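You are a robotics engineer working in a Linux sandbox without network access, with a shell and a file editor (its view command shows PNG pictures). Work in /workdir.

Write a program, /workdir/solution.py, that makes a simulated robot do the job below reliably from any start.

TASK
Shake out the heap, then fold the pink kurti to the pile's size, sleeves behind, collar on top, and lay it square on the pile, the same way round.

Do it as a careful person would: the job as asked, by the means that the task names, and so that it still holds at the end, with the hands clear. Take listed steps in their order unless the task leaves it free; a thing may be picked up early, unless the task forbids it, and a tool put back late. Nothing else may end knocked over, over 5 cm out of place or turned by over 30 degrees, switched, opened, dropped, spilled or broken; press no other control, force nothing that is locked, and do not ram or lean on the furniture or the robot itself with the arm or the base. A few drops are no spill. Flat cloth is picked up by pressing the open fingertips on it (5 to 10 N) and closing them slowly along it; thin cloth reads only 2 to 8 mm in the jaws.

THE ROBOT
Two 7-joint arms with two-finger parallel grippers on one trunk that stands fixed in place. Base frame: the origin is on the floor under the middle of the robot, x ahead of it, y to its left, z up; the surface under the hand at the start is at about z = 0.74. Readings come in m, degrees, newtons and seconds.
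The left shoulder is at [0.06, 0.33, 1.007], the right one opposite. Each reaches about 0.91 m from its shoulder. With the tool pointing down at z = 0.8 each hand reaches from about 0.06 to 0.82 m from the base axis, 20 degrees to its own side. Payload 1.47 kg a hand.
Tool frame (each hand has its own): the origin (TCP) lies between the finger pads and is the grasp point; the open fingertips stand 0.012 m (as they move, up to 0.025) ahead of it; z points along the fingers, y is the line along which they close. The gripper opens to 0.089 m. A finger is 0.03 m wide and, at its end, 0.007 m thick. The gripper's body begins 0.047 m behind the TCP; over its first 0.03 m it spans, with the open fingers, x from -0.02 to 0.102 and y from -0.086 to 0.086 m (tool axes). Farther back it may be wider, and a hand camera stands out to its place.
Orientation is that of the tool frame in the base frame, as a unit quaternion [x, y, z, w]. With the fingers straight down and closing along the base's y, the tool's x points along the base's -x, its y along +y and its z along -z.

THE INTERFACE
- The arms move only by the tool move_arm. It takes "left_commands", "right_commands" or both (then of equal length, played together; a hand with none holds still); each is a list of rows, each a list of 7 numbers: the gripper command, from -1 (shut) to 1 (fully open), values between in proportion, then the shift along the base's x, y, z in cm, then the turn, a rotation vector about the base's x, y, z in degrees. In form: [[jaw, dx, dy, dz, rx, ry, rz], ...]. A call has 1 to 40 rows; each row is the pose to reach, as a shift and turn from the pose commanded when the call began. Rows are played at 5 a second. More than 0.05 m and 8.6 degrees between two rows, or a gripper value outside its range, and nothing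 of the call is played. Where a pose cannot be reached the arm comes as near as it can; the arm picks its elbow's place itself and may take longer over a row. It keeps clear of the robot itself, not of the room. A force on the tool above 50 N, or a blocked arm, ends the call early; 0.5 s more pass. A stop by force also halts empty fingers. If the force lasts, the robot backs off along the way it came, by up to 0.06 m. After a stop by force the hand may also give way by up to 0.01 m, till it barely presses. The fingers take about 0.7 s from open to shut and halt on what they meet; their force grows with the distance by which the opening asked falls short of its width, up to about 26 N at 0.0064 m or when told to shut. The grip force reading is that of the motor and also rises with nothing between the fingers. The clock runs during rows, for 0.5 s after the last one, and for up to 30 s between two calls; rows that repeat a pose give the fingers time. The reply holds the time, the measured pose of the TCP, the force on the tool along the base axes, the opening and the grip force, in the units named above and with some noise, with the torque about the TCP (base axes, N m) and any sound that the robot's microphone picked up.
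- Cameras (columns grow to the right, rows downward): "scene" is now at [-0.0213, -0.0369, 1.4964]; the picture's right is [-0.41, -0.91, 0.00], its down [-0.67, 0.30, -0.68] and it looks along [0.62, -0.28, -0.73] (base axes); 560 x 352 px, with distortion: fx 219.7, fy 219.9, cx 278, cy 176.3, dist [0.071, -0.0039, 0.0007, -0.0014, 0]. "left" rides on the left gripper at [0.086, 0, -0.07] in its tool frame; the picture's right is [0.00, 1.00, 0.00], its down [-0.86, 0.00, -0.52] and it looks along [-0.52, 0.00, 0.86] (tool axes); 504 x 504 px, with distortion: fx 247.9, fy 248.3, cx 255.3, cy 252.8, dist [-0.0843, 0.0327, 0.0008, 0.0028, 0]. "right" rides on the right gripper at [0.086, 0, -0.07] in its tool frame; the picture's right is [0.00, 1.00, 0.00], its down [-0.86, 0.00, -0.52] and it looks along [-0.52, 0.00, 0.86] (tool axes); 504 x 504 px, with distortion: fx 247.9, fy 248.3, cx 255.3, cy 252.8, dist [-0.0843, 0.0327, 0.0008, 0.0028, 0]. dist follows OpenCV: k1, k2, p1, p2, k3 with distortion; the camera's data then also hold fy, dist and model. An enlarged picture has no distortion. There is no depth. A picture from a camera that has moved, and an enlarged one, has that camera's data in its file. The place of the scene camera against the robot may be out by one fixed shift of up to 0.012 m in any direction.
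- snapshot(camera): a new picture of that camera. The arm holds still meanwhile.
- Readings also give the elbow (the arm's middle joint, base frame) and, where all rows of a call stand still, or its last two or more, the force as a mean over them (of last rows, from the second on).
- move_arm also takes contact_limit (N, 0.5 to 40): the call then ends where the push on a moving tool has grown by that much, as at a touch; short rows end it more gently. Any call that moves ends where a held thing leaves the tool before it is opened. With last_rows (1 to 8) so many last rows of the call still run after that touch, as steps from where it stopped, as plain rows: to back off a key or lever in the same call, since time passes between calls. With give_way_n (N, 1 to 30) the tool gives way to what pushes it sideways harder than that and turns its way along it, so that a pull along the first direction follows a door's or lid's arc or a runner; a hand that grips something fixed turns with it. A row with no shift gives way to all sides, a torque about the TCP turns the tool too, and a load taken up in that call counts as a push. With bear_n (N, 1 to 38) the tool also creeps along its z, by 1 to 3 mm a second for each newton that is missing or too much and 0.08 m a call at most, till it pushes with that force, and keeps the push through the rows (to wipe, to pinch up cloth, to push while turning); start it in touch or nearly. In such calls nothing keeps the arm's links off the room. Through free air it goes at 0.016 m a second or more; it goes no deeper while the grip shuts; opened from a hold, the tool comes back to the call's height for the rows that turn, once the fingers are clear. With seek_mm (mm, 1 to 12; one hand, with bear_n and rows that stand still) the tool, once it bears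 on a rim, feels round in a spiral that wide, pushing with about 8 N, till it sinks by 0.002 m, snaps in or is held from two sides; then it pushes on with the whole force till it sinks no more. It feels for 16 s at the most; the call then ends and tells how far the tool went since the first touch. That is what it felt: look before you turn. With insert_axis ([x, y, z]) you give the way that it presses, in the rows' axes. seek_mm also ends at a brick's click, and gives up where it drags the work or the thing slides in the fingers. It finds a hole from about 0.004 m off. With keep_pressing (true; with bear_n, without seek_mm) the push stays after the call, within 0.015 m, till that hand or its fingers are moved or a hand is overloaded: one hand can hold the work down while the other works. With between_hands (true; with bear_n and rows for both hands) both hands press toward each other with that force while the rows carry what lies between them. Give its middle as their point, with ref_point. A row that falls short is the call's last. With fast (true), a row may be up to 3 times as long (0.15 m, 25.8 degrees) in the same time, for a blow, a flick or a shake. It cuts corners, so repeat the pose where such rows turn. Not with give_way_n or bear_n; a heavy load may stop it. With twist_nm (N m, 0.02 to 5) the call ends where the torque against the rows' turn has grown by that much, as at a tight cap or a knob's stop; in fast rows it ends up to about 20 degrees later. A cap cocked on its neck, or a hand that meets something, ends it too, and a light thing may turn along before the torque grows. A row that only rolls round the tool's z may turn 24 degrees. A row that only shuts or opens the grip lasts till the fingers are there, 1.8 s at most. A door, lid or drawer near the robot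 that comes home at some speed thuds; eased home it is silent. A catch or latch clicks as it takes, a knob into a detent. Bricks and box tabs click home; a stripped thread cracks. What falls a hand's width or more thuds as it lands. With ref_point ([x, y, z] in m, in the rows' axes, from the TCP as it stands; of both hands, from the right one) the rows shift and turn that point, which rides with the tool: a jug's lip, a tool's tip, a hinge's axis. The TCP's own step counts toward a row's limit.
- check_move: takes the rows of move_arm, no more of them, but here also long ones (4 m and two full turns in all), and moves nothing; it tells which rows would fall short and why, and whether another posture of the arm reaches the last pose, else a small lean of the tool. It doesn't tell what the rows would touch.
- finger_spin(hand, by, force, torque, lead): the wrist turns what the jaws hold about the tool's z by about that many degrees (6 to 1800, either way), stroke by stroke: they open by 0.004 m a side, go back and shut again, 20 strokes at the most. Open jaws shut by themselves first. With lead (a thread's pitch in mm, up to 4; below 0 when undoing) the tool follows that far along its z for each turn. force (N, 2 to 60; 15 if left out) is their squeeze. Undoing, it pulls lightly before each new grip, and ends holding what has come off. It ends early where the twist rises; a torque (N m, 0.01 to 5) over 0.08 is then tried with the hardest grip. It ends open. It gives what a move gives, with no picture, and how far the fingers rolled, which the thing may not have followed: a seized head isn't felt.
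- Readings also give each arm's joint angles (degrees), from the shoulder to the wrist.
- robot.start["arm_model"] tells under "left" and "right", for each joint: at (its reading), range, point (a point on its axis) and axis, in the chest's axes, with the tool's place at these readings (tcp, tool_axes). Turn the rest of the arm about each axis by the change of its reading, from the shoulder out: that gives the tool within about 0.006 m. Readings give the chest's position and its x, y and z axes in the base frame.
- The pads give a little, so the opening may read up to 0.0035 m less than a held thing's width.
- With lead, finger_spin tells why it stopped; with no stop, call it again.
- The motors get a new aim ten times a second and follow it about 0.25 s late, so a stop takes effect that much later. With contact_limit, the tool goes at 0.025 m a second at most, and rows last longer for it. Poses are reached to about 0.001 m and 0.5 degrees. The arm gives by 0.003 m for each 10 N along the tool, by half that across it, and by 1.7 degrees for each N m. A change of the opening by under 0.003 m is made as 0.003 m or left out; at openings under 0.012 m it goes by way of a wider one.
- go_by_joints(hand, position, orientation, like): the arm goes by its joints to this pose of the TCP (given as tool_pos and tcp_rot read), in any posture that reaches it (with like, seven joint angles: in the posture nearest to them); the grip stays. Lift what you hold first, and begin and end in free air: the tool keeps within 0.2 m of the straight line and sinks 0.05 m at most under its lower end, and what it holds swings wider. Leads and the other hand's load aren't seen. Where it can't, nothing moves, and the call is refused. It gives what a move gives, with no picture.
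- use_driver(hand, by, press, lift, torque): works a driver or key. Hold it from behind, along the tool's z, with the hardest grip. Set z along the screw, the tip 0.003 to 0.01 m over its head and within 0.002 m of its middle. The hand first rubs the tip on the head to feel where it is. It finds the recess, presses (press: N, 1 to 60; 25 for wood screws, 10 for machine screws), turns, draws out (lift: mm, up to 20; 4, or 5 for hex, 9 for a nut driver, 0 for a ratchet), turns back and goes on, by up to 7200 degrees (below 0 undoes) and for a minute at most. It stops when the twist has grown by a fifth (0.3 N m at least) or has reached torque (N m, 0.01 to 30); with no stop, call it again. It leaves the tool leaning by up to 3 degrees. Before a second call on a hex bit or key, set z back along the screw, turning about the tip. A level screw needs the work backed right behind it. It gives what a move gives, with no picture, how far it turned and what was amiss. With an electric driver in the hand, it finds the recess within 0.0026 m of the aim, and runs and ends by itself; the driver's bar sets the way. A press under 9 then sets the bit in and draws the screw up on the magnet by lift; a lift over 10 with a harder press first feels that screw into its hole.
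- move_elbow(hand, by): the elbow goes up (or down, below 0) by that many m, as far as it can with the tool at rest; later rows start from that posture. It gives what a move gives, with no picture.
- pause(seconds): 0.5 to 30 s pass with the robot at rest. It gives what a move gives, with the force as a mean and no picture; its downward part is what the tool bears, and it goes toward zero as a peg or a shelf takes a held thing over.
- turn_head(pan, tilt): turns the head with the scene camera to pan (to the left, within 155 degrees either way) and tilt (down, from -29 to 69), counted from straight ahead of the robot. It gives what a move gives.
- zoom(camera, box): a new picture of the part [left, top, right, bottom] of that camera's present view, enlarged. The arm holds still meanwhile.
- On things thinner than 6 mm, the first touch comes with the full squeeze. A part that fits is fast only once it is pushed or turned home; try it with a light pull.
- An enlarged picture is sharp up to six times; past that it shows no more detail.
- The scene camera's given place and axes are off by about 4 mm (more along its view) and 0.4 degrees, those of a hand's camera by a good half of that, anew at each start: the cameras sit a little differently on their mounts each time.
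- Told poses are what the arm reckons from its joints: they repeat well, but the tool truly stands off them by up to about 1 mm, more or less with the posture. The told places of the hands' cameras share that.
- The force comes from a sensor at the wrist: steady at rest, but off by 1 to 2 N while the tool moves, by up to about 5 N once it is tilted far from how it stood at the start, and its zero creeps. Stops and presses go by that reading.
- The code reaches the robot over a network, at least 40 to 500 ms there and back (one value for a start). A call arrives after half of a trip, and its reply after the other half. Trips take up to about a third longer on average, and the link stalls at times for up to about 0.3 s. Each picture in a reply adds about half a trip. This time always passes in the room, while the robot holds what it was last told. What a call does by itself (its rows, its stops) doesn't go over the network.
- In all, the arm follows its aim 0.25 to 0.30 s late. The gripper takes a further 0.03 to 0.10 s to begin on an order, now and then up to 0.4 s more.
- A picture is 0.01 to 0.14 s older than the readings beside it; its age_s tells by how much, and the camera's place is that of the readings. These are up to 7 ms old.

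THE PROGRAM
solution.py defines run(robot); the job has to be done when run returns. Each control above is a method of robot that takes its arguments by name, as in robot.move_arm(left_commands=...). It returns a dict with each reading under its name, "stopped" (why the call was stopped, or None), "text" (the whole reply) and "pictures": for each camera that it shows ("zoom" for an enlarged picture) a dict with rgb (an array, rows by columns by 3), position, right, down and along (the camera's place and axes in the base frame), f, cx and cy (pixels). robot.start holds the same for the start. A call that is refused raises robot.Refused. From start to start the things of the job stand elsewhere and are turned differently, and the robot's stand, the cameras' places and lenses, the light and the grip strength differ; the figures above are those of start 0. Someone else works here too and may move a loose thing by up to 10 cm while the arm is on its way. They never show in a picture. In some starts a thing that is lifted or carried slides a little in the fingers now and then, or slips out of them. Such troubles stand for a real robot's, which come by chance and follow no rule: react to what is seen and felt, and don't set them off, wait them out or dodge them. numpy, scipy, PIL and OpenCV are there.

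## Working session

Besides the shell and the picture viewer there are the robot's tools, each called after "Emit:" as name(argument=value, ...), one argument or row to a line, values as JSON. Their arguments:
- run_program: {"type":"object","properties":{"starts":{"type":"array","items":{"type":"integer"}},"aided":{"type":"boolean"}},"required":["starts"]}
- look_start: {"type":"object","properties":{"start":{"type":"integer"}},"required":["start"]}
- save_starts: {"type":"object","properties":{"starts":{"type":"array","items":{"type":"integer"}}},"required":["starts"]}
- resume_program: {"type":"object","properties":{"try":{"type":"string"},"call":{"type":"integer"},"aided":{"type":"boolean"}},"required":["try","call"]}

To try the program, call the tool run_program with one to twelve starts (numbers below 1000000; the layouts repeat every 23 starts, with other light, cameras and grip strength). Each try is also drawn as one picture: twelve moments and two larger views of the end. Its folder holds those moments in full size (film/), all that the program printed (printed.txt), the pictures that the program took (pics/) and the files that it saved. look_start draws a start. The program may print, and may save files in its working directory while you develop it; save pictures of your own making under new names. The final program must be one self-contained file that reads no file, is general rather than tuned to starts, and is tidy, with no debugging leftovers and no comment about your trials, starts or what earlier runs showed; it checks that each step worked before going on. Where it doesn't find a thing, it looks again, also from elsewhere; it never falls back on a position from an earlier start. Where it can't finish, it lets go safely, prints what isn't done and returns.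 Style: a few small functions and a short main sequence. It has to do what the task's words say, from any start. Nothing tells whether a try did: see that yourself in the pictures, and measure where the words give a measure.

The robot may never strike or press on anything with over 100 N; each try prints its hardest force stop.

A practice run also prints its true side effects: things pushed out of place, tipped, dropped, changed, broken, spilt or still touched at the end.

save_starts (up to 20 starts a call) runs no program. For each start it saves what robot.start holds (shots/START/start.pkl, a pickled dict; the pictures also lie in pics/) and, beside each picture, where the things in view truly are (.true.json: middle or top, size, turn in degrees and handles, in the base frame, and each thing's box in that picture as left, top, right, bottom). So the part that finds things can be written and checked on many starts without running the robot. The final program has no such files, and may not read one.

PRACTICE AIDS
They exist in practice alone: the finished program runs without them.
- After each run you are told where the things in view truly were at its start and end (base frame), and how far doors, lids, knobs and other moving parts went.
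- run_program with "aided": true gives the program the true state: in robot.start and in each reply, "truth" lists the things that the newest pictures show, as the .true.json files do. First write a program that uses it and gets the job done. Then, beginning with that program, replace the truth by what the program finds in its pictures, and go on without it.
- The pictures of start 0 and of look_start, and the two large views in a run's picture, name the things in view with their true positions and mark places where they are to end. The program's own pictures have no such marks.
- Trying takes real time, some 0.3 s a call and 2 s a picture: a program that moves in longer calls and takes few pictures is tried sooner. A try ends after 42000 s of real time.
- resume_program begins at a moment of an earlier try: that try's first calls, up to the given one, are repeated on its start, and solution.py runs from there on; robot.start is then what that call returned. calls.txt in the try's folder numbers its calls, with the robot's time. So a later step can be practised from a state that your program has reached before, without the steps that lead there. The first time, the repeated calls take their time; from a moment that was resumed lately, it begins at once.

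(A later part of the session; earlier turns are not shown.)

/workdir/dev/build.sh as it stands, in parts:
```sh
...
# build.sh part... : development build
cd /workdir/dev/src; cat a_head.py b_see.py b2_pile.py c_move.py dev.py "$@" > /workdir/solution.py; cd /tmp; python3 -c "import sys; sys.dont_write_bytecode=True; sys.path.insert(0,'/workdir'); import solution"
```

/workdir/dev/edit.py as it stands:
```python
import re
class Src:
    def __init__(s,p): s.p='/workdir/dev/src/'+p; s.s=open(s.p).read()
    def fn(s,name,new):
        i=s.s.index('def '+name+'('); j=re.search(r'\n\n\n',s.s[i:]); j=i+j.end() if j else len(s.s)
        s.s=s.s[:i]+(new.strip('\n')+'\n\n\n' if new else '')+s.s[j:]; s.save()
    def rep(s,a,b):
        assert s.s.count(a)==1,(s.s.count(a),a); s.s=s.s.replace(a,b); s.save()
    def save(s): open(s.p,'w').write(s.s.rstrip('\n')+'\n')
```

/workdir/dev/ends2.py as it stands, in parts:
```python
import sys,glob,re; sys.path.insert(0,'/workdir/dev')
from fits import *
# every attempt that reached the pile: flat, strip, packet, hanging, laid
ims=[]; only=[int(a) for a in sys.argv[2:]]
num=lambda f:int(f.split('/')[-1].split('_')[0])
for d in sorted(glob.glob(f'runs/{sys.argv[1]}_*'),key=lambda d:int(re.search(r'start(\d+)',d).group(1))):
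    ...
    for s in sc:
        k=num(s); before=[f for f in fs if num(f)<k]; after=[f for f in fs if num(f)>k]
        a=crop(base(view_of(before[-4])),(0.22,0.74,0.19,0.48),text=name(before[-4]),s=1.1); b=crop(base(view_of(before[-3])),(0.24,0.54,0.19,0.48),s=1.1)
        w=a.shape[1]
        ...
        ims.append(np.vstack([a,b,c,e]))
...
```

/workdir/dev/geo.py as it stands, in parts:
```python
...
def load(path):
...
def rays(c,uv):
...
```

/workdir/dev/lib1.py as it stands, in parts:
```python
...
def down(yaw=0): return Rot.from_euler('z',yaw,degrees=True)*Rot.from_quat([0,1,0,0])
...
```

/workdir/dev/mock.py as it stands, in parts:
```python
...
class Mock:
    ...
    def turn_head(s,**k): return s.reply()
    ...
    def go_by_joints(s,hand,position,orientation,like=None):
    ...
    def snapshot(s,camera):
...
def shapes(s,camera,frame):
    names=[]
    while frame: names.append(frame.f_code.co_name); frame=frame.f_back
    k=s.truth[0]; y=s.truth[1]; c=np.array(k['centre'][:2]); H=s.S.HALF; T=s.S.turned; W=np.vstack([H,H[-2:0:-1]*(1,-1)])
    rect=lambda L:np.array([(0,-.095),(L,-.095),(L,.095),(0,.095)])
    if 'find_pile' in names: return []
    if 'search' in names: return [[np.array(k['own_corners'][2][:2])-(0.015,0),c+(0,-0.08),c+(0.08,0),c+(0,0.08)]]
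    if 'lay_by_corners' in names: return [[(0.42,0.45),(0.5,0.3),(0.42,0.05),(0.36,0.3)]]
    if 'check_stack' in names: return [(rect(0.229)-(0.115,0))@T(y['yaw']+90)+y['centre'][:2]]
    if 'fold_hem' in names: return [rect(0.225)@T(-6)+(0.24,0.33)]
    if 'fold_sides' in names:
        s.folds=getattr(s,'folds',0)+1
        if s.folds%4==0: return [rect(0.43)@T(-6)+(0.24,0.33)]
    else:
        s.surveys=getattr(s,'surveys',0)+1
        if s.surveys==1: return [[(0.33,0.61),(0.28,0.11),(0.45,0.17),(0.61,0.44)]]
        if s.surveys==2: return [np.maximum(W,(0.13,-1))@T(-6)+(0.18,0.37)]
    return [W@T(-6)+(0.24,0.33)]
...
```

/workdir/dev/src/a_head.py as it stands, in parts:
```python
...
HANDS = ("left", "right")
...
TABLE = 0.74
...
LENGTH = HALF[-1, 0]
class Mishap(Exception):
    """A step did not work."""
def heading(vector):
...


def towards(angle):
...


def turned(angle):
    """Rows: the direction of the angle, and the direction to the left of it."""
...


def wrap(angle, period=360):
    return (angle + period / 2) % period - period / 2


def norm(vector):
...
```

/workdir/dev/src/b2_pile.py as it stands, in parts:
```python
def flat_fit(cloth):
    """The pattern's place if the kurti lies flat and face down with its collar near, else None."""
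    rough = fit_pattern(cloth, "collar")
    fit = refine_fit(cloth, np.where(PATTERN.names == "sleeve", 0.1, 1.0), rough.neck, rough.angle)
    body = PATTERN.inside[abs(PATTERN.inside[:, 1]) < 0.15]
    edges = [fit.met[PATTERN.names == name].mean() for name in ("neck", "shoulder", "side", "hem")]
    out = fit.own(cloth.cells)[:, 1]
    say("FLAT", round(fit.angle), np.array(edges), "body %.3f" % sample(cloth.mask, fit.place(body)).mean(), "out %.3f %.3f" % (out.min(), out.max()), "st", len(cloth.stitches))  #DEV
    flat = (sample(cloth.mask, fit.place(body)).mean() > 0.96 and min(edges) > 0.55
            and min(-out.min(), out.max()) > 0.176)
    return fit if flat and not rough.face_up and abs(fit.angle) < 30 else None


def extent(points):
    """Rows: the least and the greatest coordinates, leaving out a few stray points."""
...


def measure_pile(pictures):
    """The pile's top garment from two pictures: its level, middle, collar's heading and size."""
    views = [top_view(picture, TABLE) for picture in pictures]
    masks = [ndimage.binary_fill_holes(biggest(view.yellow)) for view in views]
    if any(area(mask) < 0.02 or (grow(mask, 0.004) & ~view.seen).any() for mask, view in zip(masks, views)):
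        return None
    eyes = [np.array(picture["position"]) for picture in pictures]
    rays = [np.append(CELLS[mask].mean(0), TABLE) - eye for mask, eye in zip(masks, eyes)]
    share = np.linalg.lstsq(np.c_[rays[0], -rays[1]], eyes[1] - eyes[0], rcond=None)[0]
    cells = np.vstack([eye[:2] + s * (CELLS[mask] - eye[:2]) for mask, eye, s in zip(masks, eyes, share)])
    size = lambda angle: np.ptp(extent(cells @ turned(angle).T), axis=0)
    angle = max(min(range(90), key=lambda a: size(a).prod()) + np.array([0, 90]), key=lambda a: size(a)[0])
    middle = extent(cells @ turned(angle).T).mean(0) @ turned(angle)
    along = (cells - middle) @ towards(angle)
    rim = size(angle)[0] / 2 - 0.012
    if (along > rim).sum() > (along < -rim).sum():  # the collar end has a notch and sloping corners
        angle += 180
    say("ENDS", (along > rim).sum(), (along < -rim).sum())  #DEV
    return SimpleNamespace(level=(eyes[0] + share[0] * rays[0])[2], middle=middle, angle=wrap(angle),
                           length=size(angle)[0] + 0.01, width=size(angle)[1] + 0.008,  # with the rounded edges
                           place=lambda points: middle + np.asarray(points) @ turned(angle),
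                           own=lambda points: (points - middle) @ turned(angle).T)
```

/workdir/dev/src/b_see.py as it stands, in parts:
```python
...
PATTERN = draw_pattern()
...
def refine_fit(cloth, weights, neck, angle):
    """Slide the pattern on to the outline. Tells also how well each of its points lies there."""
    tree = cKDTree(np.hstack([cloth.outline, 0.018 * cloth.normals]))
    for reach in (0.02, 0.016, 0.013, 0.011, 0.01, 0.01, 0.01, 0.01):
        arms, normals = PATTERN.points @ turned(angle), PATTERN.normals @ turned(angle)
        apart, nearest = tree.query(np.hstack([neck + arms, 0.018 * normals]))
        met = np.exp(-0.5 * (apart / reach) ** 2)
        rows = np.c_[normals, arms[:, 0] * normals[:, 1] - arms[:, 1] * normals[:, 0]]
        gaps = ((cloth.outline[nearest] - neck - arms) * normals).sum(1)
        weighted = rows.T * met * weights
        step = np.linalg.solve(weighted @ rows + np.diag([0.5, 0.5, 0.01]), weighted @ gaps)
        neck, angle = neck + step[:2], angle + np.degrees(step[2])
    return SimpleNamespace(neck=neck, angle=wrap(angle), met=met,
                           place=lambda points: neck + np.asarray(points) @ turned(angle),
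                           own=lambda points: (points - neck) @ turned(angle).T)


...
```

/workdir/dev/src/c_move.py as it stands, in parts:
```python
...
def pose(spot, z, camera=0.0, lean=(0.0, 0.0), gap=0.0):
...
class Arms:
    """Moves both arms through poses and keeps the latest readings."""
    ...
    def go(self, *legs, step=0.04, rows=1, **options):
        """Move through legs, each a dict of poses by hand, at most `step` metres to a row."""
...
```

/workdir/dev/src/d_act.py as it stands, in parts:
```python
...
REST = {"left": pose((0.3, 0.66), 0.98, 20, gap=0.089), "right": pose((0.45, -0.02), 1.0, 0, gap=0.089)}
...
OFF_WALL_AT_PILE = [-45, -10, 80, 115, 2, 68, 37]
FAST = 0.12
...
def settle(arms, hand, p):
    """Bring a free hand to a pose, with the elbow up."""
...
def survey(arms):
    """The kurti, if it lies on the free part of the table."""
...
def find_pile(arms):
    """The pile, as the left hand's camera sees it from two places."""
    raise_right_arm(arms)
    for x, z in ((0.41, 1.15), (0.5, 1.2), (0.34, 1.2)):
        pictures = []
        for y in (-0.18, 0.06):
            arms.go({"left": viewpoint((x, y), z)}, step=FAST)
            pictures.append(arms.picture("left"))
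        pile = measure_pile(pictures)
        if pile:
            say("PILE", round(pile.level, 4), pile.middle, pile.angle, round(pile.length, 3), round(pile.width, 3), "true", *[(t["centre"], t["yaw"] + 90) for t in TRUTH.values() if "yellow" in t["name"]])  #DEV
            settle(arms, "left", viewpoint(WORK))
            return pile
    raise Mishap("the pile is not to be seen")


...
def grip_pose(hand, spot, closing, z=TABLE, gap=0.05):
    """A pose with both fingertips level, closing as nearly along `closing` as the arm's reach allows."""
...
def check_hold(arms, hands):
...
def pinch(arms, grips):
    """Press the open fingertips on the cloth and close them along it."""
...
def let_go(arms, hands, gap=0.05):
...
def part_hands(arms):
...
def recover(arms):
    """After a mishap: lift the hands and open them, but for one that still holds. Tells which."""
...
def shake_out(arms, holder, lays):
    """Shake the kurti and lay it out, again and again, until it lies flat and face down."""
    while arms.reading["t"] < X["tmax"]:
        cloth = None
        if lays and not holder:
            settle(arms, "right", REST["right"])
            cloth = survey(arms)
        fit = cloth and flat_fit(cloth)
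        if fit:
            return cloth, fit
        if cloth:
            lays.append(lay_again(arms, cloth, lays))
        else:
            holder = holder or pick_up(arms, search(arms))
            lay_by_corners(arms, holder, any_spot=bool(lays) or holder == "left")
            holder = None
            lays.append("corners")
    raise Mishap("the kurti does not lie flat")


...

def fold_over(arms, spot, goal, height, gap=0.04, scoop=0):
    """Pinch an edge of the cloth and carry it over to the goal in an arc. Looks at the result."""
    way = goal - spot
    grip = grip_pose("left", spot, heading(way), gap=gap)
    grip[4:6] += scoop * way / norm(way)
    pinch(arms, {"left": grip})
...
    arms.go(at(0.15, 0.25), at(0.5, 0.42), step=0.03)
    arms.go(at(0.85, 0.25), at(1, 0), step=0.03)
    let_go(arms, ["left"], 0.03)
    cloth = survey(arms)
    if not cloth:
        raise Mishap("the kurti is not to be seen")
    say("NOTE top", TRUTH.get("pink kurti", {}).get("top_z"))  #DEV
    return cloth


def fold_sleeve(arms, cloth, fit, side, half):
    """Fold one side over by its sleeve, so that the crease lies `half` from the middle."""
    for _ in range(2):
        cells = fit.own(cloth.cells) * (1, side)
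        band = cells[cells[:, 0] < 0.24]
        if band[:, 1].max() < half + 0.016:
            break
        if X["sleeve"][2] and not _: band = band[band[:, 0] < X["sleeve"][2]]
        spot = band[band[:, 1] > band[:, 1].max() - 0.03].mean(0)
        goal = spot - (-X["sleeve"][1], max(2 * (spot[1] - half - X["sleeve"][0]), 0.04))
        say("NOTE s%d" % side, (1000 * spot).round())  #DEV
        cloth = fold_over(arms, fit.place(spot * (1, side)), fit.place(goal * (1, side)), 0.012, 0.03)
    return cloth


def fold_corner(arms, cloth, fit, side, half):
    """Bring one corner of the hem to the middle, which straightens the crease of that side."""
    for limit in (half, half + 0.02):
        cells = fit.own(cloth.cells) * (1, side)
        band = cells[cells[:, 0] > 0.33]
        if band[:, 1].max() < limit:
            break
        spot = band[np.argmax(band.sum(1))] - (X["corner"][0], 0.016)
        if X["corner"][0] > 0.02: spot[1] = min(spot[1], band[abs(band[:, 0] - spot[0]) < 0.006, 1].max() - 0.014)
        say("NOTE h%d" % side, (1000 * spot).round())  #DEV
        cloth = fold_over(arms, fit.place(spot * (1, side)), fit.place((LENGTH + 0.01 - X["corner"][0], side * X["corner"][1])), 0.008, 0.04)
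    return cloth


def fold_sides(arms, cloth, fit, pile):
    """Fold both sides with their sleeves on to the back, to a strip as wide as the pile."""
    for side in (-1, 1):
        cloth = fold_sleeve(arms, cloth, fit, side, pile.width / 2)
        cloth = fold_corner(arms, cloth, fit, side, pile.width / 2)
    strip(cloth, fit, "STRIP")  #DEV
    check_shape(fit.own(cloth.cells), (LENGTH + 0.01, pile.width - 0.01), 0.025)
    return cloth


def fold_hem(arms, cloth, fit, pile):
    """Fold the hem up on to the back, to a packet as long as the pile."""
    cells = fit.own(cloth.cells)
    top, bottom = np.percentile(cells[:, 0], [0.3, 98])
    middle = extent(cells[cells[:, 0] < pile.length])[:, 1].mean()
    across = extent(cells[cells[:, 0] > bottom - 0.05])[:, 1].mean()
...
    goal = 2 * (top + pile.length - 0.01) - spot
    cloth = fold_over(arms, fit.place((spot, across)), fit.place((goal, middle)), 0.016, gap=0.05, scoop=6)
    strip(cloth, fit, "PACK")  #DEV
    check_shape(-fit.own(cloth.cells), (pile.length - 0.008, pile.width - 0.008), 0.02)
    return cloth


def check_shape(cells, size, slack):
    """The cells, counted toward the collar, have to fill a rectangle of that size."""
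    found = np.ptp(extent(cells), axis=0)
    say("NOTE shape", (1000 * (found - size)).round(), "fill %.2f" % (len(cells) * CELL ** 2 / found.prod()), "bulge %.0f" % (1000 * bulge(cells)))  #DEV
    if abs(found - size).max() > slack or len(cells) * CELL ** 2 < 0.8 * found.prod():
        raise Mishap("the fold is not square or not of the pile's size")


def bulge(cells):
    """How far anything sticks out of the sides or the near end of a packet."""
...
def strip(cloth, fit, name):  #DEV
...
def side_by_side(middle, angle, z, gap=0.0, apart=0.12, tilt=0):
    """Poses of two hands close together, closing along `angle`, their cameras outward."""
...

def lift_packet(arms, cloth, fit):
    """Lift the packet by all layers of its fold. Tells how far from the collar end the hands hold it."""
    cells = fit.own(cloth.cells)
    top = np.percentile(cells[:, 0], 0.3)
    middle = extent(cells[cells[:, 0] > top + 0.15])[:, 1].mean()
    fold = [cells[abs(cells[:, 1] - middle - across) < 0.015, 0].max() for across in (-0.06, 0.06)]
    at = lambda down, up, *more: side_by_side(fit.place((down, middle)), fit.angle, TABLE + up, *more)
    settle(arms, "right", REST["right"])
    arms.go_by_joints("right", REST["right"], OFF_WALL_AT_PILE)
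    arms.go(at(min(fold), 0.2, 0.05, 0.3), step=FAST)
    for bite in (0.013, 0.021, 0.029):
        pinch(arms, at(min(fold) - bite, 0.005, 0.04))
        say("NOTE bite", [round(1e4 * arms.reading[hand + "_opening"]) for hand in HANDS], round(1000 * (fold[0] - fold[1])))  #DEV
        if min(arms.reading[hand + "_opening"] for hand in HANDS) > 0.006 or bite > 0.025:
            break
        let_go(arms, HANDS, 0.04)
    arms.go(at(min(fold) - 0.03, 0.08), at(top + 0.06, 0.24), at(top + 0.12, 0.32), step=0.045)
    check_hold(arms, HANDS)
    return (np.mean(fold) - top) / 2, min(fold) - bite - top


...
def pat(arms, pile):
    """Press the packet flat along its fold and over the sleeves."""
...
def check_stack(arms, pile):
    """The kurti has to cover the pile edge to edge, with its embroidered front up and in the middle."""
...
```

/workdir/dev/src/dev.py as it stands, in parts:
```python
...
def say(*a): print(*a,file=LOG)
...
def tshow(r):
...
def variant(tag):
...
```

View /workdir/viz/a.png

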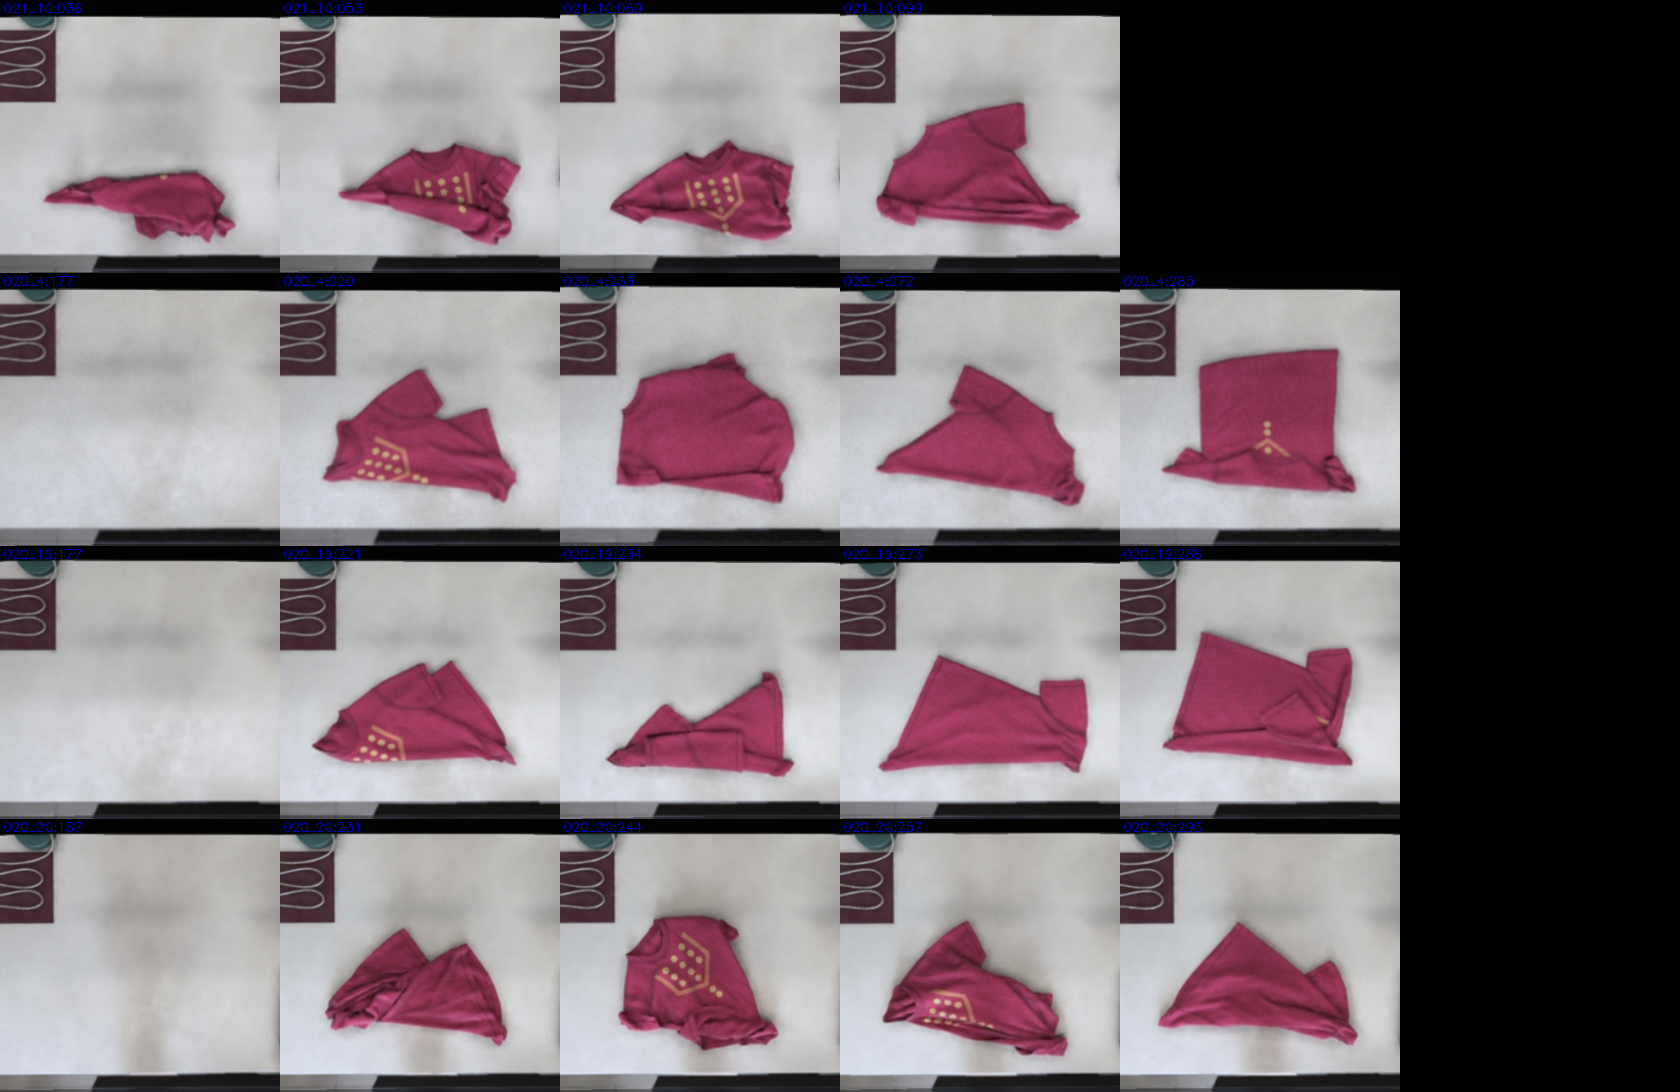

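```bash
cd /workdir/dev; python3 - <<'E'
from edit import Src
h=Src('a_head.py')
h.rep('''def wrap(angle''','''def frame(origin, angle, **more):
    """Axes on the table: `place` turns their coordinates into the robot's, `own` turns them back."""
    return SimpleNamespace(origin=origin, angle=wrap(angle), **more,
                           place=lambda points: origin + np.asarray(points) @ turned(angle),
                           own=lambda points: (points - origin) @ turned(angle).T)


def wrap(angle''')
b=Src('b_see.py')
b.rep('''    return SimpleNamespace(neck=neck, angle=wrap(angle), met=met,
                           place=lambda points: neck + np.asarray(points) @ turned(angle),
                           own=lambda points: (points - neck) @ turned(angle).T)''','''    return frame(neck, angle, met=met)''')
p=Src('b2_pile.py')
p.rep('rough.neck','rough.origin')
i=p.s.index('    return SimpleNamespace(level=')
p.s=p.s[:i]+'''    length, width = size(angle) + (0.01, 0.008)  # with the rounded edges, which lie in shadow
    return frame(middle, angle, level=(eyes[0] + share[0] * rays[0])[2], length=length, width=width)


def chest_frame(cloth, fit):
    """Axes that start at the collar end and run down the middle of the chest, once its sides are folded."""
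    cells = fit.own(cloth.cells)
    top = np.percentile(cells[:, 0], 0.3)
    downs = np.arange(0.05, 0.19, 0.01)
    middles = [extent(cells[abs(cells[:, 0] - top - down) < 0.005])[:, 1].mean() for down in downs]
    slope, aside = np.polyfit(downs, middles, 1)
    return frame(fit.place((top, aside)), fit.angle + np.degrees(slope))
'''; p.save()
s=Src('d_act.py')
s.s=s.s.replace('pile.middle','pile.origin'); s.save()
s.fn('fold_over','''
def see_kurti(arms):
    cloth = survey(arms)
    if not cloth:
        raise Mishap("the kurti is not to be seen")
    return cloth


def fold_over(arms, spot, goal, height, gap, scoop=0):
    """Pinch an edge of the cloth and carry it over to the goal in an arc. Looks at the result."""
    way = goal - spot
    grip = grip_pose("left", spot, heading(way), gap=gap)
    grip[4:6] += scoop * towards(heading(way))
    pinch(arms, {"left": grip})
    at = lambda share, rise: {"left": pose(spot + share * way, TABLE + height + rise * norm(way), grip[3])}
    arms.go(at(0.15, 0.25), at(0.5, 0.42), at(0.85, 0.25), at(1, 0), step=0.03)
    let_go(arms, ["left"], 0.03)
    return see_kurti(arms)
''' if False else '''
def see_kurti(arms):
    cloth = survey(arms)
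    if not cloth:
        raise Mishap("the kurti is not to be seen")
    return cloth


def fold_over(arms, spot, goal, height, gap, scoop=0):
    """Pinch an edge of the cloth and carry it over to the goal in an arc. Looks at the result."""
    way = goal - spot
    grip = grip_pose("left", spot, heading(way), gap=gap)
    grip[4:6] += scoop * towards(heading(way))
    pinch(arms, {"left": grip})
    at = lambda share, rise: {"left": pose(spot + share * way, TABLE + height + rise * norm(way), grip[3])}
    arms.go(at(0.15, 0.25), at(0.5, 0.42), step=0.03)
    arms.go(at(0.85, 0.25), at(1, 0), step=0.03)
    let_go(arms, ["left"], 0.03)
    return see_kurti(arms)
''')
s.fn('fold_sleeve','''
def fold_sleeve(arms, cloth, fit, side, half):
    """Fold one side over by its sleeve, so that the crease lies `half` from the middle."""
    for reach in (X["sleeve"], 0.24):
        cells = fit.own(cloth.cells) * (1, side)
        band = cells[cells[:, 0] < cells[:, 0].min() + reach]
        if band[:, 1].max() < half + 0.018:
            break
        spot = band[band[:, 1] > band[:, 1].max() - 0.03].mean(0)
        goal = spot - (0, max(2 * (spot[1] - half), 0.04))
        say("NOTE s%d" % side, (1000 * spot).round())  #DEV
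        cloth = fold_over(arms, fit.place(spot * (1, side)), fit.place(goal * (1, side)), 0.012, 0.03)
    return cloth
''')
s.fn('fold_corner','''
def fold_corner(arms, cloth, fit, side, half):
    """Bring one corner of the hem nearly to the middle, which straightens the crease of that side."""
    for limit in (half, half + 0.02):
        cells = fit.own(cloth.cells) * (1, side)
        band = cells[cells[:, 0] > cells[:, 0].max() - 0.1]
        if band[:, 1].max() < limit:
            break
        spot = band[np.argmax(band.sum(1))] - (0.018, 0.016)
        goal = np.array([max(spot[0], LENGTH - X["corner"][0]), X["corner"][1]])
        say("NOTE h%d" % side, (1000 * spot).round())  #DEV
        cloth = fold_over(arms, fit.place(spot * (1, side)), fit.place(goal * (1, side)), 0.008, 0.04)
    return cloth
''')
s.fn('fold_sides','''
def fold_sides(arms, fit, pile):
    """Fold both sides with their sleeves on to the back, to a strip as wide as the pile."""
    cloth = see_kurti(arms)
    for side in (-1, 1):
        unfolded = (side * PATTERN.points[:, 1] > -0.06) & (PATTERN.names != "sleeve")
        old = fit  #DEV
        fit = refine_fit(cloth, unfolded, fit.origin, fit.angle)
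        say("NOTE moved", (1000 * old.own(fit.origin)).round(), round(fit.angle - old.angle))  #DEV
        cloth = fold_sleeve(arms, cloth, fit, side, pile.width / 2)
        cloth = fold_corner(arms, cloth, fit, side, pile.width / 2)
    strip(cloth, fit, "STRIP")  #DEV
    check_shape(fit.own(cloth.cells), (LENGTH + 0.01, pile.width - 0.005), 0.025)
    return cloth, chest_frame(cloth, fit)
''')
s.fn('fold_hem','''
def fold_hem(arms, cloth, chest, pile):
    """Fold the hem up on to the back, to a packet as long as the pile."""
    cells = chest.own(cloth.cells)
    across = extent(cells[cells[:, 0] > cells[:, 0].max() - 0.055])[:, 1].mean()
    spot = cells[abs(cells[:, 1] - across) < 0.015, 0].max() - 0.03
    goal = 2 * (pile.length - 0.014) - spot
    fold_over(arms, chest.place((spot, across)), chest.place((goal, 0)), 0.016, 0.05, scoop=6)
''')
s.fn('lift_packet','''
def lift_packet(arms, chest, pile):
    """Lift the packet by all layers of its fold. Tells how far from its middle the hands hold it."""
    cloth = see_kurti(arms)
    check_shape(chest.own(cloth.cells), (pile.length - 0.01, pile.width - 0.005), 0.022)
    old = chest  #DEV
    chest = chest_frame(cloth, chest)
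    say("NOTE turn", round(chest.angle - old.angle))  #DEV
    cells = chest.own(cloth.cells)
    fold = [cells[abs(cells[:, 1] - across) < 0.02, 0].max() for across in (-0.06, 0.06)]
    at = lambda down, up, *more: side_by_side(chest.place((down, 0)), chest.angle, TABLE + up, *more)
    settle(arms, "right", REST["right"])
    arms.go_by_joints("right", REST["right"], OFF_WALL_AT_PILE)
    arms.go(at(min(fold), 0.2, 0.05, 0.3), step=FAST)
    for bite in (0.013, 0.021, 0.029):
        pinch(arms, at(min(fold) - bite, 0.005, 0.04))
        say("NOTE bite", [round(1e4 * arms.reading[hand + "_opening"]) for hand in HANDS], round(1000 * (fold[0] - fold[1])))  #DEV
        if min(arms.reading[hand + "_opening"] for hand in HANDS) > 0.006 or bite > 0.025:
            break
        let_go(arms, HANDS, 0.04)
    arms.go(at(min(fold) - 0.03, 0.08), at(0.06, 0.24), at(0.12, 0.32), step=0.045)
    check_hold(arms, HANDS)
    return min(fold) - bite - np.mean(fold) / 2
''')
s.fn('stack','''
def stack(arms, chest, pile):
    """Lay the packet on the pile collar first, which turns it face up, and brush its fold down."""
    end = 0.009 - lift_packet(arms, chest, pile)
    at = lambda along, up, gap=0: side_by_side(pile.place((along, 0.003)), pile.angle, pile.level + up, gap, tilt=5)
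    arms.go(at(0.13, 0.28), step=0.045)
    arms.robot.snapshot(camera="scene")  #DEV
    arms.go(*[at(0.13, 0.28)] * 3, at(0.13, 0.21), at(-0.02, 0.06), at(end, 0.04), step=0.03)
    check_hold(arms, HANDS)
    say("NOTE held", [round(1e4 * arms.reading[hand + "_opening"]) for hand in HANDS], arms.reading["left_grip_force"], arms.reading["left_contact_force"][0], arms.reading["right_contact_force"][0])  #DEV
    arms.go(*[at(end, 0.04, 0.04)] * 2, at(end - 0.045, 0.04, 0.04), at(end - 0.045, 0.12, 0.04), step=0.02)
    part_hands(arms)
''')
s.rep('0.8 * found.prod()','0.78 * found.prod()')
s.rep(''' "bulge %.0f" % (1000 * bulge(cells)))''',''' "bulge %.0f" % (1000 * bulge(cells)))''')
d=Src('dev.py'); d.s=d.s.replace('pile.middle','pile.origin'); d.save()
E
cat > src/e22.py <<'E'


def run(robot):
    v=variant('e22'); arms=Arms(robot); tshow(robot.start); robot.turn_head(pan=0,tilt=50)
    X.update(corner=([0.022,0.034][v//2%2],[0.012,0.022][v%2]),sleeve=[0.24,0.14,0.17][v//4%3],tmax=200); say('X',X)
    lays=[]
    for attempt in range(6):
        try:
            fit=shake_out(arms,recover(arms) if attempt else None,lays)
            pile=find_pile(arms)
            cloth,chest=fold_sides(arms,fit,pile)
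            fold_hem(arms,cloth,chest,pile)
            pile=find_pile(arms)
            stack(arms,chest,pile); pat(arms,pile); say('NOTE | end'); check_stack(arms,pile)
            say('NOTE DONE'); return
        except (Mishap,robot.Refused) as e:
            say('MISHAP',e); lays+=['mishap']*bool(lays)
            if arms.reading['t']>X['tmax']-40: return
        except Exception: say('CRASH',traceback.format_exc()); return
E
python3 - <<'E'
import sys; sys.path.insert(0,'/workdir/dev')
from edit import Src
s=Src('d_act.py'); s.rep('''        if fit:
            return cloth, fit''','''        if fit:
            return fit''')
m=open('/workdir/dev/mock.py').read()
m=m.replace("if 'fold_hem' in names:","if 'fold_hem' in names or 'lift_packet' in names:").replace("s.folds%4==0","s.folds%5==0")
open('/workdir/dev/mock.py','w').write(m)
e=open('/workdir/dev/ends2.py').read()
e=e.replace("k=num(s); before=[f for f in fs if num(f)<k]","k=num(s); before=[f for f in fs if num(f)<k and json.load(open(f[:-4]+'.json'))['position'][1]>0.2]").replace("before[-4]","before[-3 ]").replace("before[-3]","before[-1]")
open('/workdir/dev/ends2.py','w').write(e)
E
./build.sh d_act.py e22.py; cd ..; python3 dev/mock.py 2 5 2>&1 | cut -c1-150 | grep -v -E "^(FLAT|FIT|PILE|WALL)" | head -30; grep NOTE /tmp/mock/log.txt | tr '\n' ' '; rm -rf /tmp/var/e22_*
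```

```text
NOTE s-1 [116. 228.]
NOTE s-1 [116. 228.]
NOTE shape [-2. -2.] fill 0.99 bulge 3
NOTE shape [-3. -2.] fill 0.99 bulge 2
MISHAP the kurti is not face up on the pile
NOTE s-1 [113. 229.]
NOTE s-1 [116. 228.]
NOTE shape [-2. -2.] fill 0.99 bulge 3
NOTE shape [-4. -2.] fill 0.99 bulge 2
MISHAP the kurti is not face up on the pile
REACH right [0.29 0.26 1.  ] 0.004 [ 44.  37.  39.  67. -22.  80. 175.] lift_packet
variant 2 t 240
REACH right [0.29 0.26 1.  ] 0.004 [ 44.  37.  39.  67. -22.  80. 175.] lift_packet
variant 5 t 240
NOTE moved [0. 0.] 0 NOTE s-1 [113. 229.] NOTE s-1 [116. 228.] NOTE h-1 [406. 142.] NOTE h-1 [406. 142.] NOTE moved [ 1. 24.] 0 NOTE shape [-2. -2.] fill 0.99 bulge 3 NOTE shape [-4. -2.] fill 0.99 bulge 2 NOTE turn 0 NOTE bite [40, 40] -1 NOTE bite [40, 40] -1 NOTE bite [40, 40] -1 NOTE held [40, 40] 20.0 0.0 0.0 NOTE | end 
```

Emit:
run_program(
  starts=[1,3,6,7,8,9,11,12,14,16,17,21],
  aided=true,
)

```text
start 1: the program ran to its end; ended at 292 s after 131 calls; force stops 0; side effects: none; picture: runs/022_start1/film.png
truly, at the start (base frame, m): pink kurti middle [0.675, -0.288, 0.772], its own corners (two of the hem, then the upper outer ends) [[0.676, -0.208, 0.741], [0.679, -0.281, 0.741], [0.573, -0.33, 0.741], [0.756, -0.238, 0.741]], the middle of its top edge [0.646, -0.37, 0.745], 21% lying open; folded yellow kurti middle [0.378, -0.136, 0.771], turned -80.0 degrees; folded green kurti middle [0.39, -0.124, 0.75], turned -83.0 degrees
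truly, at the end (base frame, m): pink kurti middle [0.355, -0.139, 0.794], its own corners (two of the hem, then the upper outer ends) [[0.462, -0.093, 0.791], [0.475, -0.15, 0.793], [0.396, -0.178, 0.793], [0.378, -0.073, 0.793]], the middle of its top edge [0.461, -0.121, 0.795], 25% lying open; folded yellow kurti middle [0.378, -0.136, 0.771], turned -80.0 degrees; folded green kurti middle [0.39, -0.124, 0.75], turned -83.0 degrees

start 3: the program ran to its end; ended at 299 s after 132 calls; force stops 0; side effects: none; picture: runs/022_start3/film.png
truly, at the start (base frame, m): pink kurti middle [0.674, -0.287, 0.772], its own corners (two of the hem, then the upper outer ends) [[0.678, -0.207, 0.741], [0.678, -0.28, 0.741], [0.571, -0.325, 0.741], [0.756, -0.24, 0.741]], the middle of its top edge [0.642, -0.368, 0.745], 21% lying open; folded yellow kurti middle [0.398, -0.107, 0.771], turned -93.0 degrees; folded green kurti middle [0.408, -0.106, 0.75], turned -95.0 degrees
truly, at the end (base frame, m): pink kurti middle [0.377, -0.107, 0.793], its own corners (two of the hem, then the upper outer ends) [[0.486, -0.074, 0.792], [0.478, -0.173, 0.791], [0.416, -0.167, 0.791], [0.399, -0.051, 0.791]], the middle of its top edge [0.486, -0.108, 0.785], 26% lying open; folded yellow kurti middle [0.398, -0.107, 0.771], turned -92.0 degrees; folded green kurti middle [0.408, -0.106, 0.75], turned -95.0 degrees

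start 6: the program ran to its end; ended at 307 s after 142 calls; force stops 0; side effects: none; picture: runs/022_start6/film.png
truly, at the start (base frame, m): pink kurti middle [0.667, -0.291, 0.772], its own corners (two of the hem, then the upper outer ends) [[0.641, -0.216, 0.741], [0.668, -0.284, 0.741], [0.586, -0.366, 0.741], [0.726, -0.217, 0.741]], the middle of its top edge [0.668, -0.378, 0.745], 21% lying open; folded yellow kurti middle [0.463, -0.099, 0.771], turned -91.0 degrees; folded green kurti middle [0.473, -0.097, 0.75], turned -94.0 degrees
truly, at the end (base frame, m): pink kurti middle [0.451, -0.104, 0.796], its own corners (two of the hem, then the upper outer ends) [[0.56, -0.041, 0.786], [0.53, -0.147, 0.785], [0.48, -0.136, 0.794], [0.498, -0.057, 0.797]], the middle of its top edge [0.562, -0.114, 0.783], 26% lying open; folded yellow kurti middle [0.463, -0.099, 0.771], turned -91.0 degrees; folded green kurti middle [0.473, -0.097, 0.75], turned -94.0 degrees

start 7: the program ran to its end; ended at 362 s after 163 calls; force stops 0; side effects: none; picture: runs/022_start7/film.png
truly, at the start (base frame, m): pink kurti middle [0.648, -0.333, 0.772], its own corners (two of the hem, then the upper outer ends) [[0.666, -0.256, 0.741], [0.653, -0.328, 0.741], [0.54, -0.354, 0.741], [0.737, -0.302, 0.741]], the middle of its top edge [0.603, -0.408, 0.745], 20% lying open; folded yellow kurti middle [0.425, -0.099, 0.771], turned -61.0 degrees; folded green kurti middle [0.431, -0.094, 0.75], turned -64.0 degrees
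truly, at the end (base frame, m): pink kurti middle [0.416, -0.105, 0.794], its own corners (two of the hem, then the upper outer ends) [[0.483, -0.021, 0.788], [0.529, -0.097, 0.789], [0.497, -0.17, 0.788], [0.394, -0.053, 0.791]], the middle of its top edge [0.511, -0.051, 0.783], 27% lying open; folded yellow kurti middle [0.425, -0.099, 0.771], turned -61.0 degrees; folded green kurti middle [0.431, -0.094, 0.75], turned -64.0 degrees

start 8: the program ran to its end; ended at 274 s after 131 calls; force stops 0; side effects: none; picture: runs/022_start8/film.png
truly, at the start (base frame, m): pink kurti middle [0.656, -0.368, 0.772], its own corners (two of the hem, then the upper outer ends) [[0.662, -0.289, 0.741], [0.66, -0.362, 0.741], [0.552, -0.404, 0.741], [0.739, -0.323, 0.741]], the middle of its top edge [0.623, -0.448, 0.745], 21% lying open; folded yellow kurti middle [0.449, -0.1, 0.771], turned -62.0 degrees; folded green kurti middle [0.456, -0.096, 0.75], turned -65.0 degrees
truly, at the end (base frame, m): pink kurti middle [0.438, -0.111, 0.795], its own corners (two of the hem, then the upper outer ends) [[0.518, -0.048, 0.788], [0.543, -0.118, 0.783], [0.495, -0.144, 0.799], [0.426, -0.041, 0.789]], the middle of its top edge [0.531, -0.055, 0.784], 26% lying open; folded yellow kurti middle [0.449, -0.1, 0.771], turned -62.0 degrees; folded green kurti middle [0.456, -0.096, 0.75], turned -65.0 degrees

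start 9: the program ran to its end; ended at 290 s after 134 calls; force stops 0; side effects: none; picture: runs/022_start9/film.png
truly, at the start (base frame, m): pink kurti middle [0.659, -0.269, 0.772], its own corners (two of the hem, then the upper outer ends) [[0.669, -0.191, 0.741], [0.663, -0.263, 0.741], [0.553, -0.3, 0.741], [0.745, -0.23, 0.741]], the middle of its top edge [0.621, -0.348, 0.745], 21% lying open; folded yellow kurti middle [0.389, -0.096, 0.771], turned -91.0 degrees; folded green kurti middle [0.399, -0.095, 0.75], turned -94.0 degrees
truly, at the end (base frame, m): pink kurti middle [0.391, -0.087, 0.794], its own corners (two of the hem, then the upper outer ends) [[0.484, -0.071, 0.788], [0.466, -0.112, 0.783], [0.47, -0.148, 0.786], [0.398, -0.033, 0.788]], the middle of its top edge [0.509, -0.044, 0.776], 28% lying open; folded yellow kurti middle [0.389, -0.096, 0.771], turned -91.0 degrees; folded green kurti middle [0.399, -0.095, 0.75], turned -94.0 degrees

start 11: the program ran to its end; ended at 314 s after 142 calls; force stops 0; side effects: none; picture: runs/022_start11/film.png
truly, at the start (base frame, m): pink kurti middle [0.686, -0.285, 0.772], its own corners (two of the hem, then the upper outer ends) [[0.654, -0.212, 0.741], [0.687, -0.277, 0.741], [0.61, -0.365, 0.741], [0.739, -0.206, 0.741]], the middle of its top edge [0.693, -0.371, 0.745], 21% lying open; folded yellow kurti middle [0.399, -0.14, 0.771], turned -100.0 degrees; folded green kurti middle [0.409, -0.143, 0.75], turned -102.0 degrees
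truly, at the end (base frame, m): pink kurti middle [0.39, -0.142, 0.795], its own corners (two of the hem, then the upper outer ends) [[0.486, -0.131, 0.784], [0.474, -0.186, 0.787], [0.405, -0.19, 0.793], [0.425, -0.083, 0.795]], the middle of its top edge [0.5, -0.16, 0.783], 26% lying open; folded yellow kurti middle [0.399, -0.14, 0.771], turned -100.0 degrees; folded green kurti middle [0.409, -0.143, 0.75], turned -102.0 degrees

start 12: the program ran to its end; ended at 286 s after 130 calls; force stops 0; side effects: none; picture: runs/022_start12/film.png
truly, at the start (base frame, m): pink kurti middle [0.563, -0.361, 0.772], its own corners (two of the hem, then the upper outer ends) [[0.567, -0.282, 0.741], [0.567, -0.355, 0.741], [0.459, -0.399, 0.741], [0.646, -0.315, 0.741]], the middle of its top edge [0.531, -0.442, 0.745], 20% lying open; folded yellow kurti middle [0.417, -0.139, 0.771], turned -77.0 degrees; folded green kurti middle [0.427, -0.127, 0.75], turned -79.0 degrees
truly, at the end (base frame, m): pink kurti middle [0.399, -0.147, 0.794], its own corners (two of the hem, then the upper outer ends) [[0.483, -0.089, 0.791], [0.493, -0.164, 0.788], [0.44, -0.163, 0.794], [0.398, -0.087, 0.794]], the middle of its top edge [0.508, -0.127, 0.783], 26% lying open; folded yellow kurti middle [0.417, -0.139, 0.771], turned -77.0 degrees; folded green kurti middle [0.427, -0.127, 0.75], turned -79.0 degrees

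start 14: the program ran to its end; ended at 269 s after 130 calls; force stops 0; side effects: none; picture: runs/022_start14/film.png
truly, at the start (base frame, m): pink kurti middle [0.672, -0.365, 0.772], its own corners (two of the hem, then the upper outer ends) [[0.659, -0.286, 0.741], [0.674, -0.358, 0.741], [0.579, -0.425, 0.741], [0.742, -0.302, 0.741]], the middle of its top edge [0.658, -0.451, 0.745], 21% lying open; folded yellow kurti middle [0.434, -0.116, 0.771], turned -103.0 degrees; folded green kurti middle [0.444, -0.116, 0.75], turned -106.0 degrees
truly, at the end (base frame, m): pink kurti middle [0.435, -0.112, 0.794], its own corners (two of the hem, then the upper outer ends) [[0.538, -0.093, 0.789], [0.523, -0.187, 0.789], [0.443, -0.182, 0.791], [0.484, -0.066, 0.791]], the middle of its top edge [0.538, -0.14, 0.783], 28% lying open; folded yellow kurti middle [0.434, -0.116, 0.771], turned -103.0 degrees; folded green kurti middle [0.444, -0.116, 0.75], turned -106.0 degrees

start 16: the program ran to its end; ended at 278 s after 130 calls; force stops 0; side effects: none; picture: runs/022_start16/film.png
truly, at the start (base frame, m): pink kurti middle [0.659, -0.266, 0.772], its own corners (two of the hem, then the upper outer ends) [[0.67, -0.187, 0.741], [0.663, -0.26, 0.741], [0.552, -0.295, 0.741], [0.745, -0.227, 0.741]], the middle of its top edge [0.619, -0.343, 0.745], 21% lying open; folded yellow kurti middle [0.409, -0.062, 0.771], turned -114.0 degrees; folded green kurti middle [0.419, -0.058, 0.75], turned -116.0 degrees
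truly, at the end (base frame, m): pink kurti middle [0.405, -0.058, 0.792], its own corners (two of the hem, then the upper outer ends) [[0.525, -0.003, 0.774], [0.474, -0.165, 0.793], [0.438, -0.079, 0.786], [0.475, -0.006, 0.795]], the middle of its top edge [0.502, -0.107, 0.785], 31% lying open; folded yellow kurti middle [0.409, -0.062, 0.771], turned -114.0 degrees; folded green kurti middle [0.419, -0.058, 0.75], turned -116.0 degrees

start 17: the program ran to its end; ended at 305 s after 130 calls; force stops 0; side effects: none; picture: runs/022_start17/film.png
truly, at the start (base frame, m): pink kurti middle [0.661, -0.354, 0.772], its own corners (two of the hem, then the upper outer ends) [[0.676, -0.276, 0.741], [0.666, -0.348, 0.741], [0.554, -0.378, 0.741], [0.749, -0.319, 0.741]], the middle of its top edge [0.619, -0.43, 0.745], 21% lying open; folded yellow kurti middle [0.39, -0.119, 0.771], turned -108.0 degrees; folded green kurti middle [0.399, -0.117, 0.75], turned -110.0 degrees
truly, at the end (base frame, m): pink kurti middle [0.375, -0.115, 0.794], its own corners (two of the hem, then the upper outer ends) [[0.497, -0.077, 0.783], [0.457, -0.196, 0.789], [0.362, -0.177, 0.794], [0.408, -0.067, 0.797]], the middle of its top edge [0.48, -0.143, 0.784], 26% lying open; folded yellow kurti middle [0.39, -0.119, 0.771], turned -108.0 degrees; folded green kurti middle [0.399, -0.117, 0.75], turned -110.0 degrees

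start 21: the program ran to its end; ended at 266 s after 130 calls; force stops 0; side effects: none; picture: runs/022_start21/film.png
truly, at the start (base frame, m): pink kurti middle [0.699, -0.352, 0.772], its own corners (two of the hem, then the upper outer ends) [[0.706, -0.273, 0.741], [0.703, -0.346, 0.741], [0.594, -0.386, 0.741], [0.783, -0.31, 0.741]], the middle of its top edge [0.664, -0.432, 0.745], 20% lying open; folded yellow kurti middle [0.433, -0.093, 0.771], turned -104.0 degrees; folded green kurti middle [0.442, -0.094, 0.75], turned -107.0 degrees
truly, at the end (base frame, m): pink kurti middle [0.437, -0.095, 0.794], its own corners (two of the hem, then the upper outer ends) [[0.539, -0.087, 0.786], [0.51, -0.133, 0.791], [0.455, -0.163, 0.798], [0.468, -0.042, 0.798]], the middle of its top edge [0.547, -0.119, 0.776], 29% lying open; folded yellow kurti middle [0.433, -0.093, 0.771], turned -104.0 degrees; folded green kurti middle [0.442, -0.094, 0.75], turned -107.0 degrees
```

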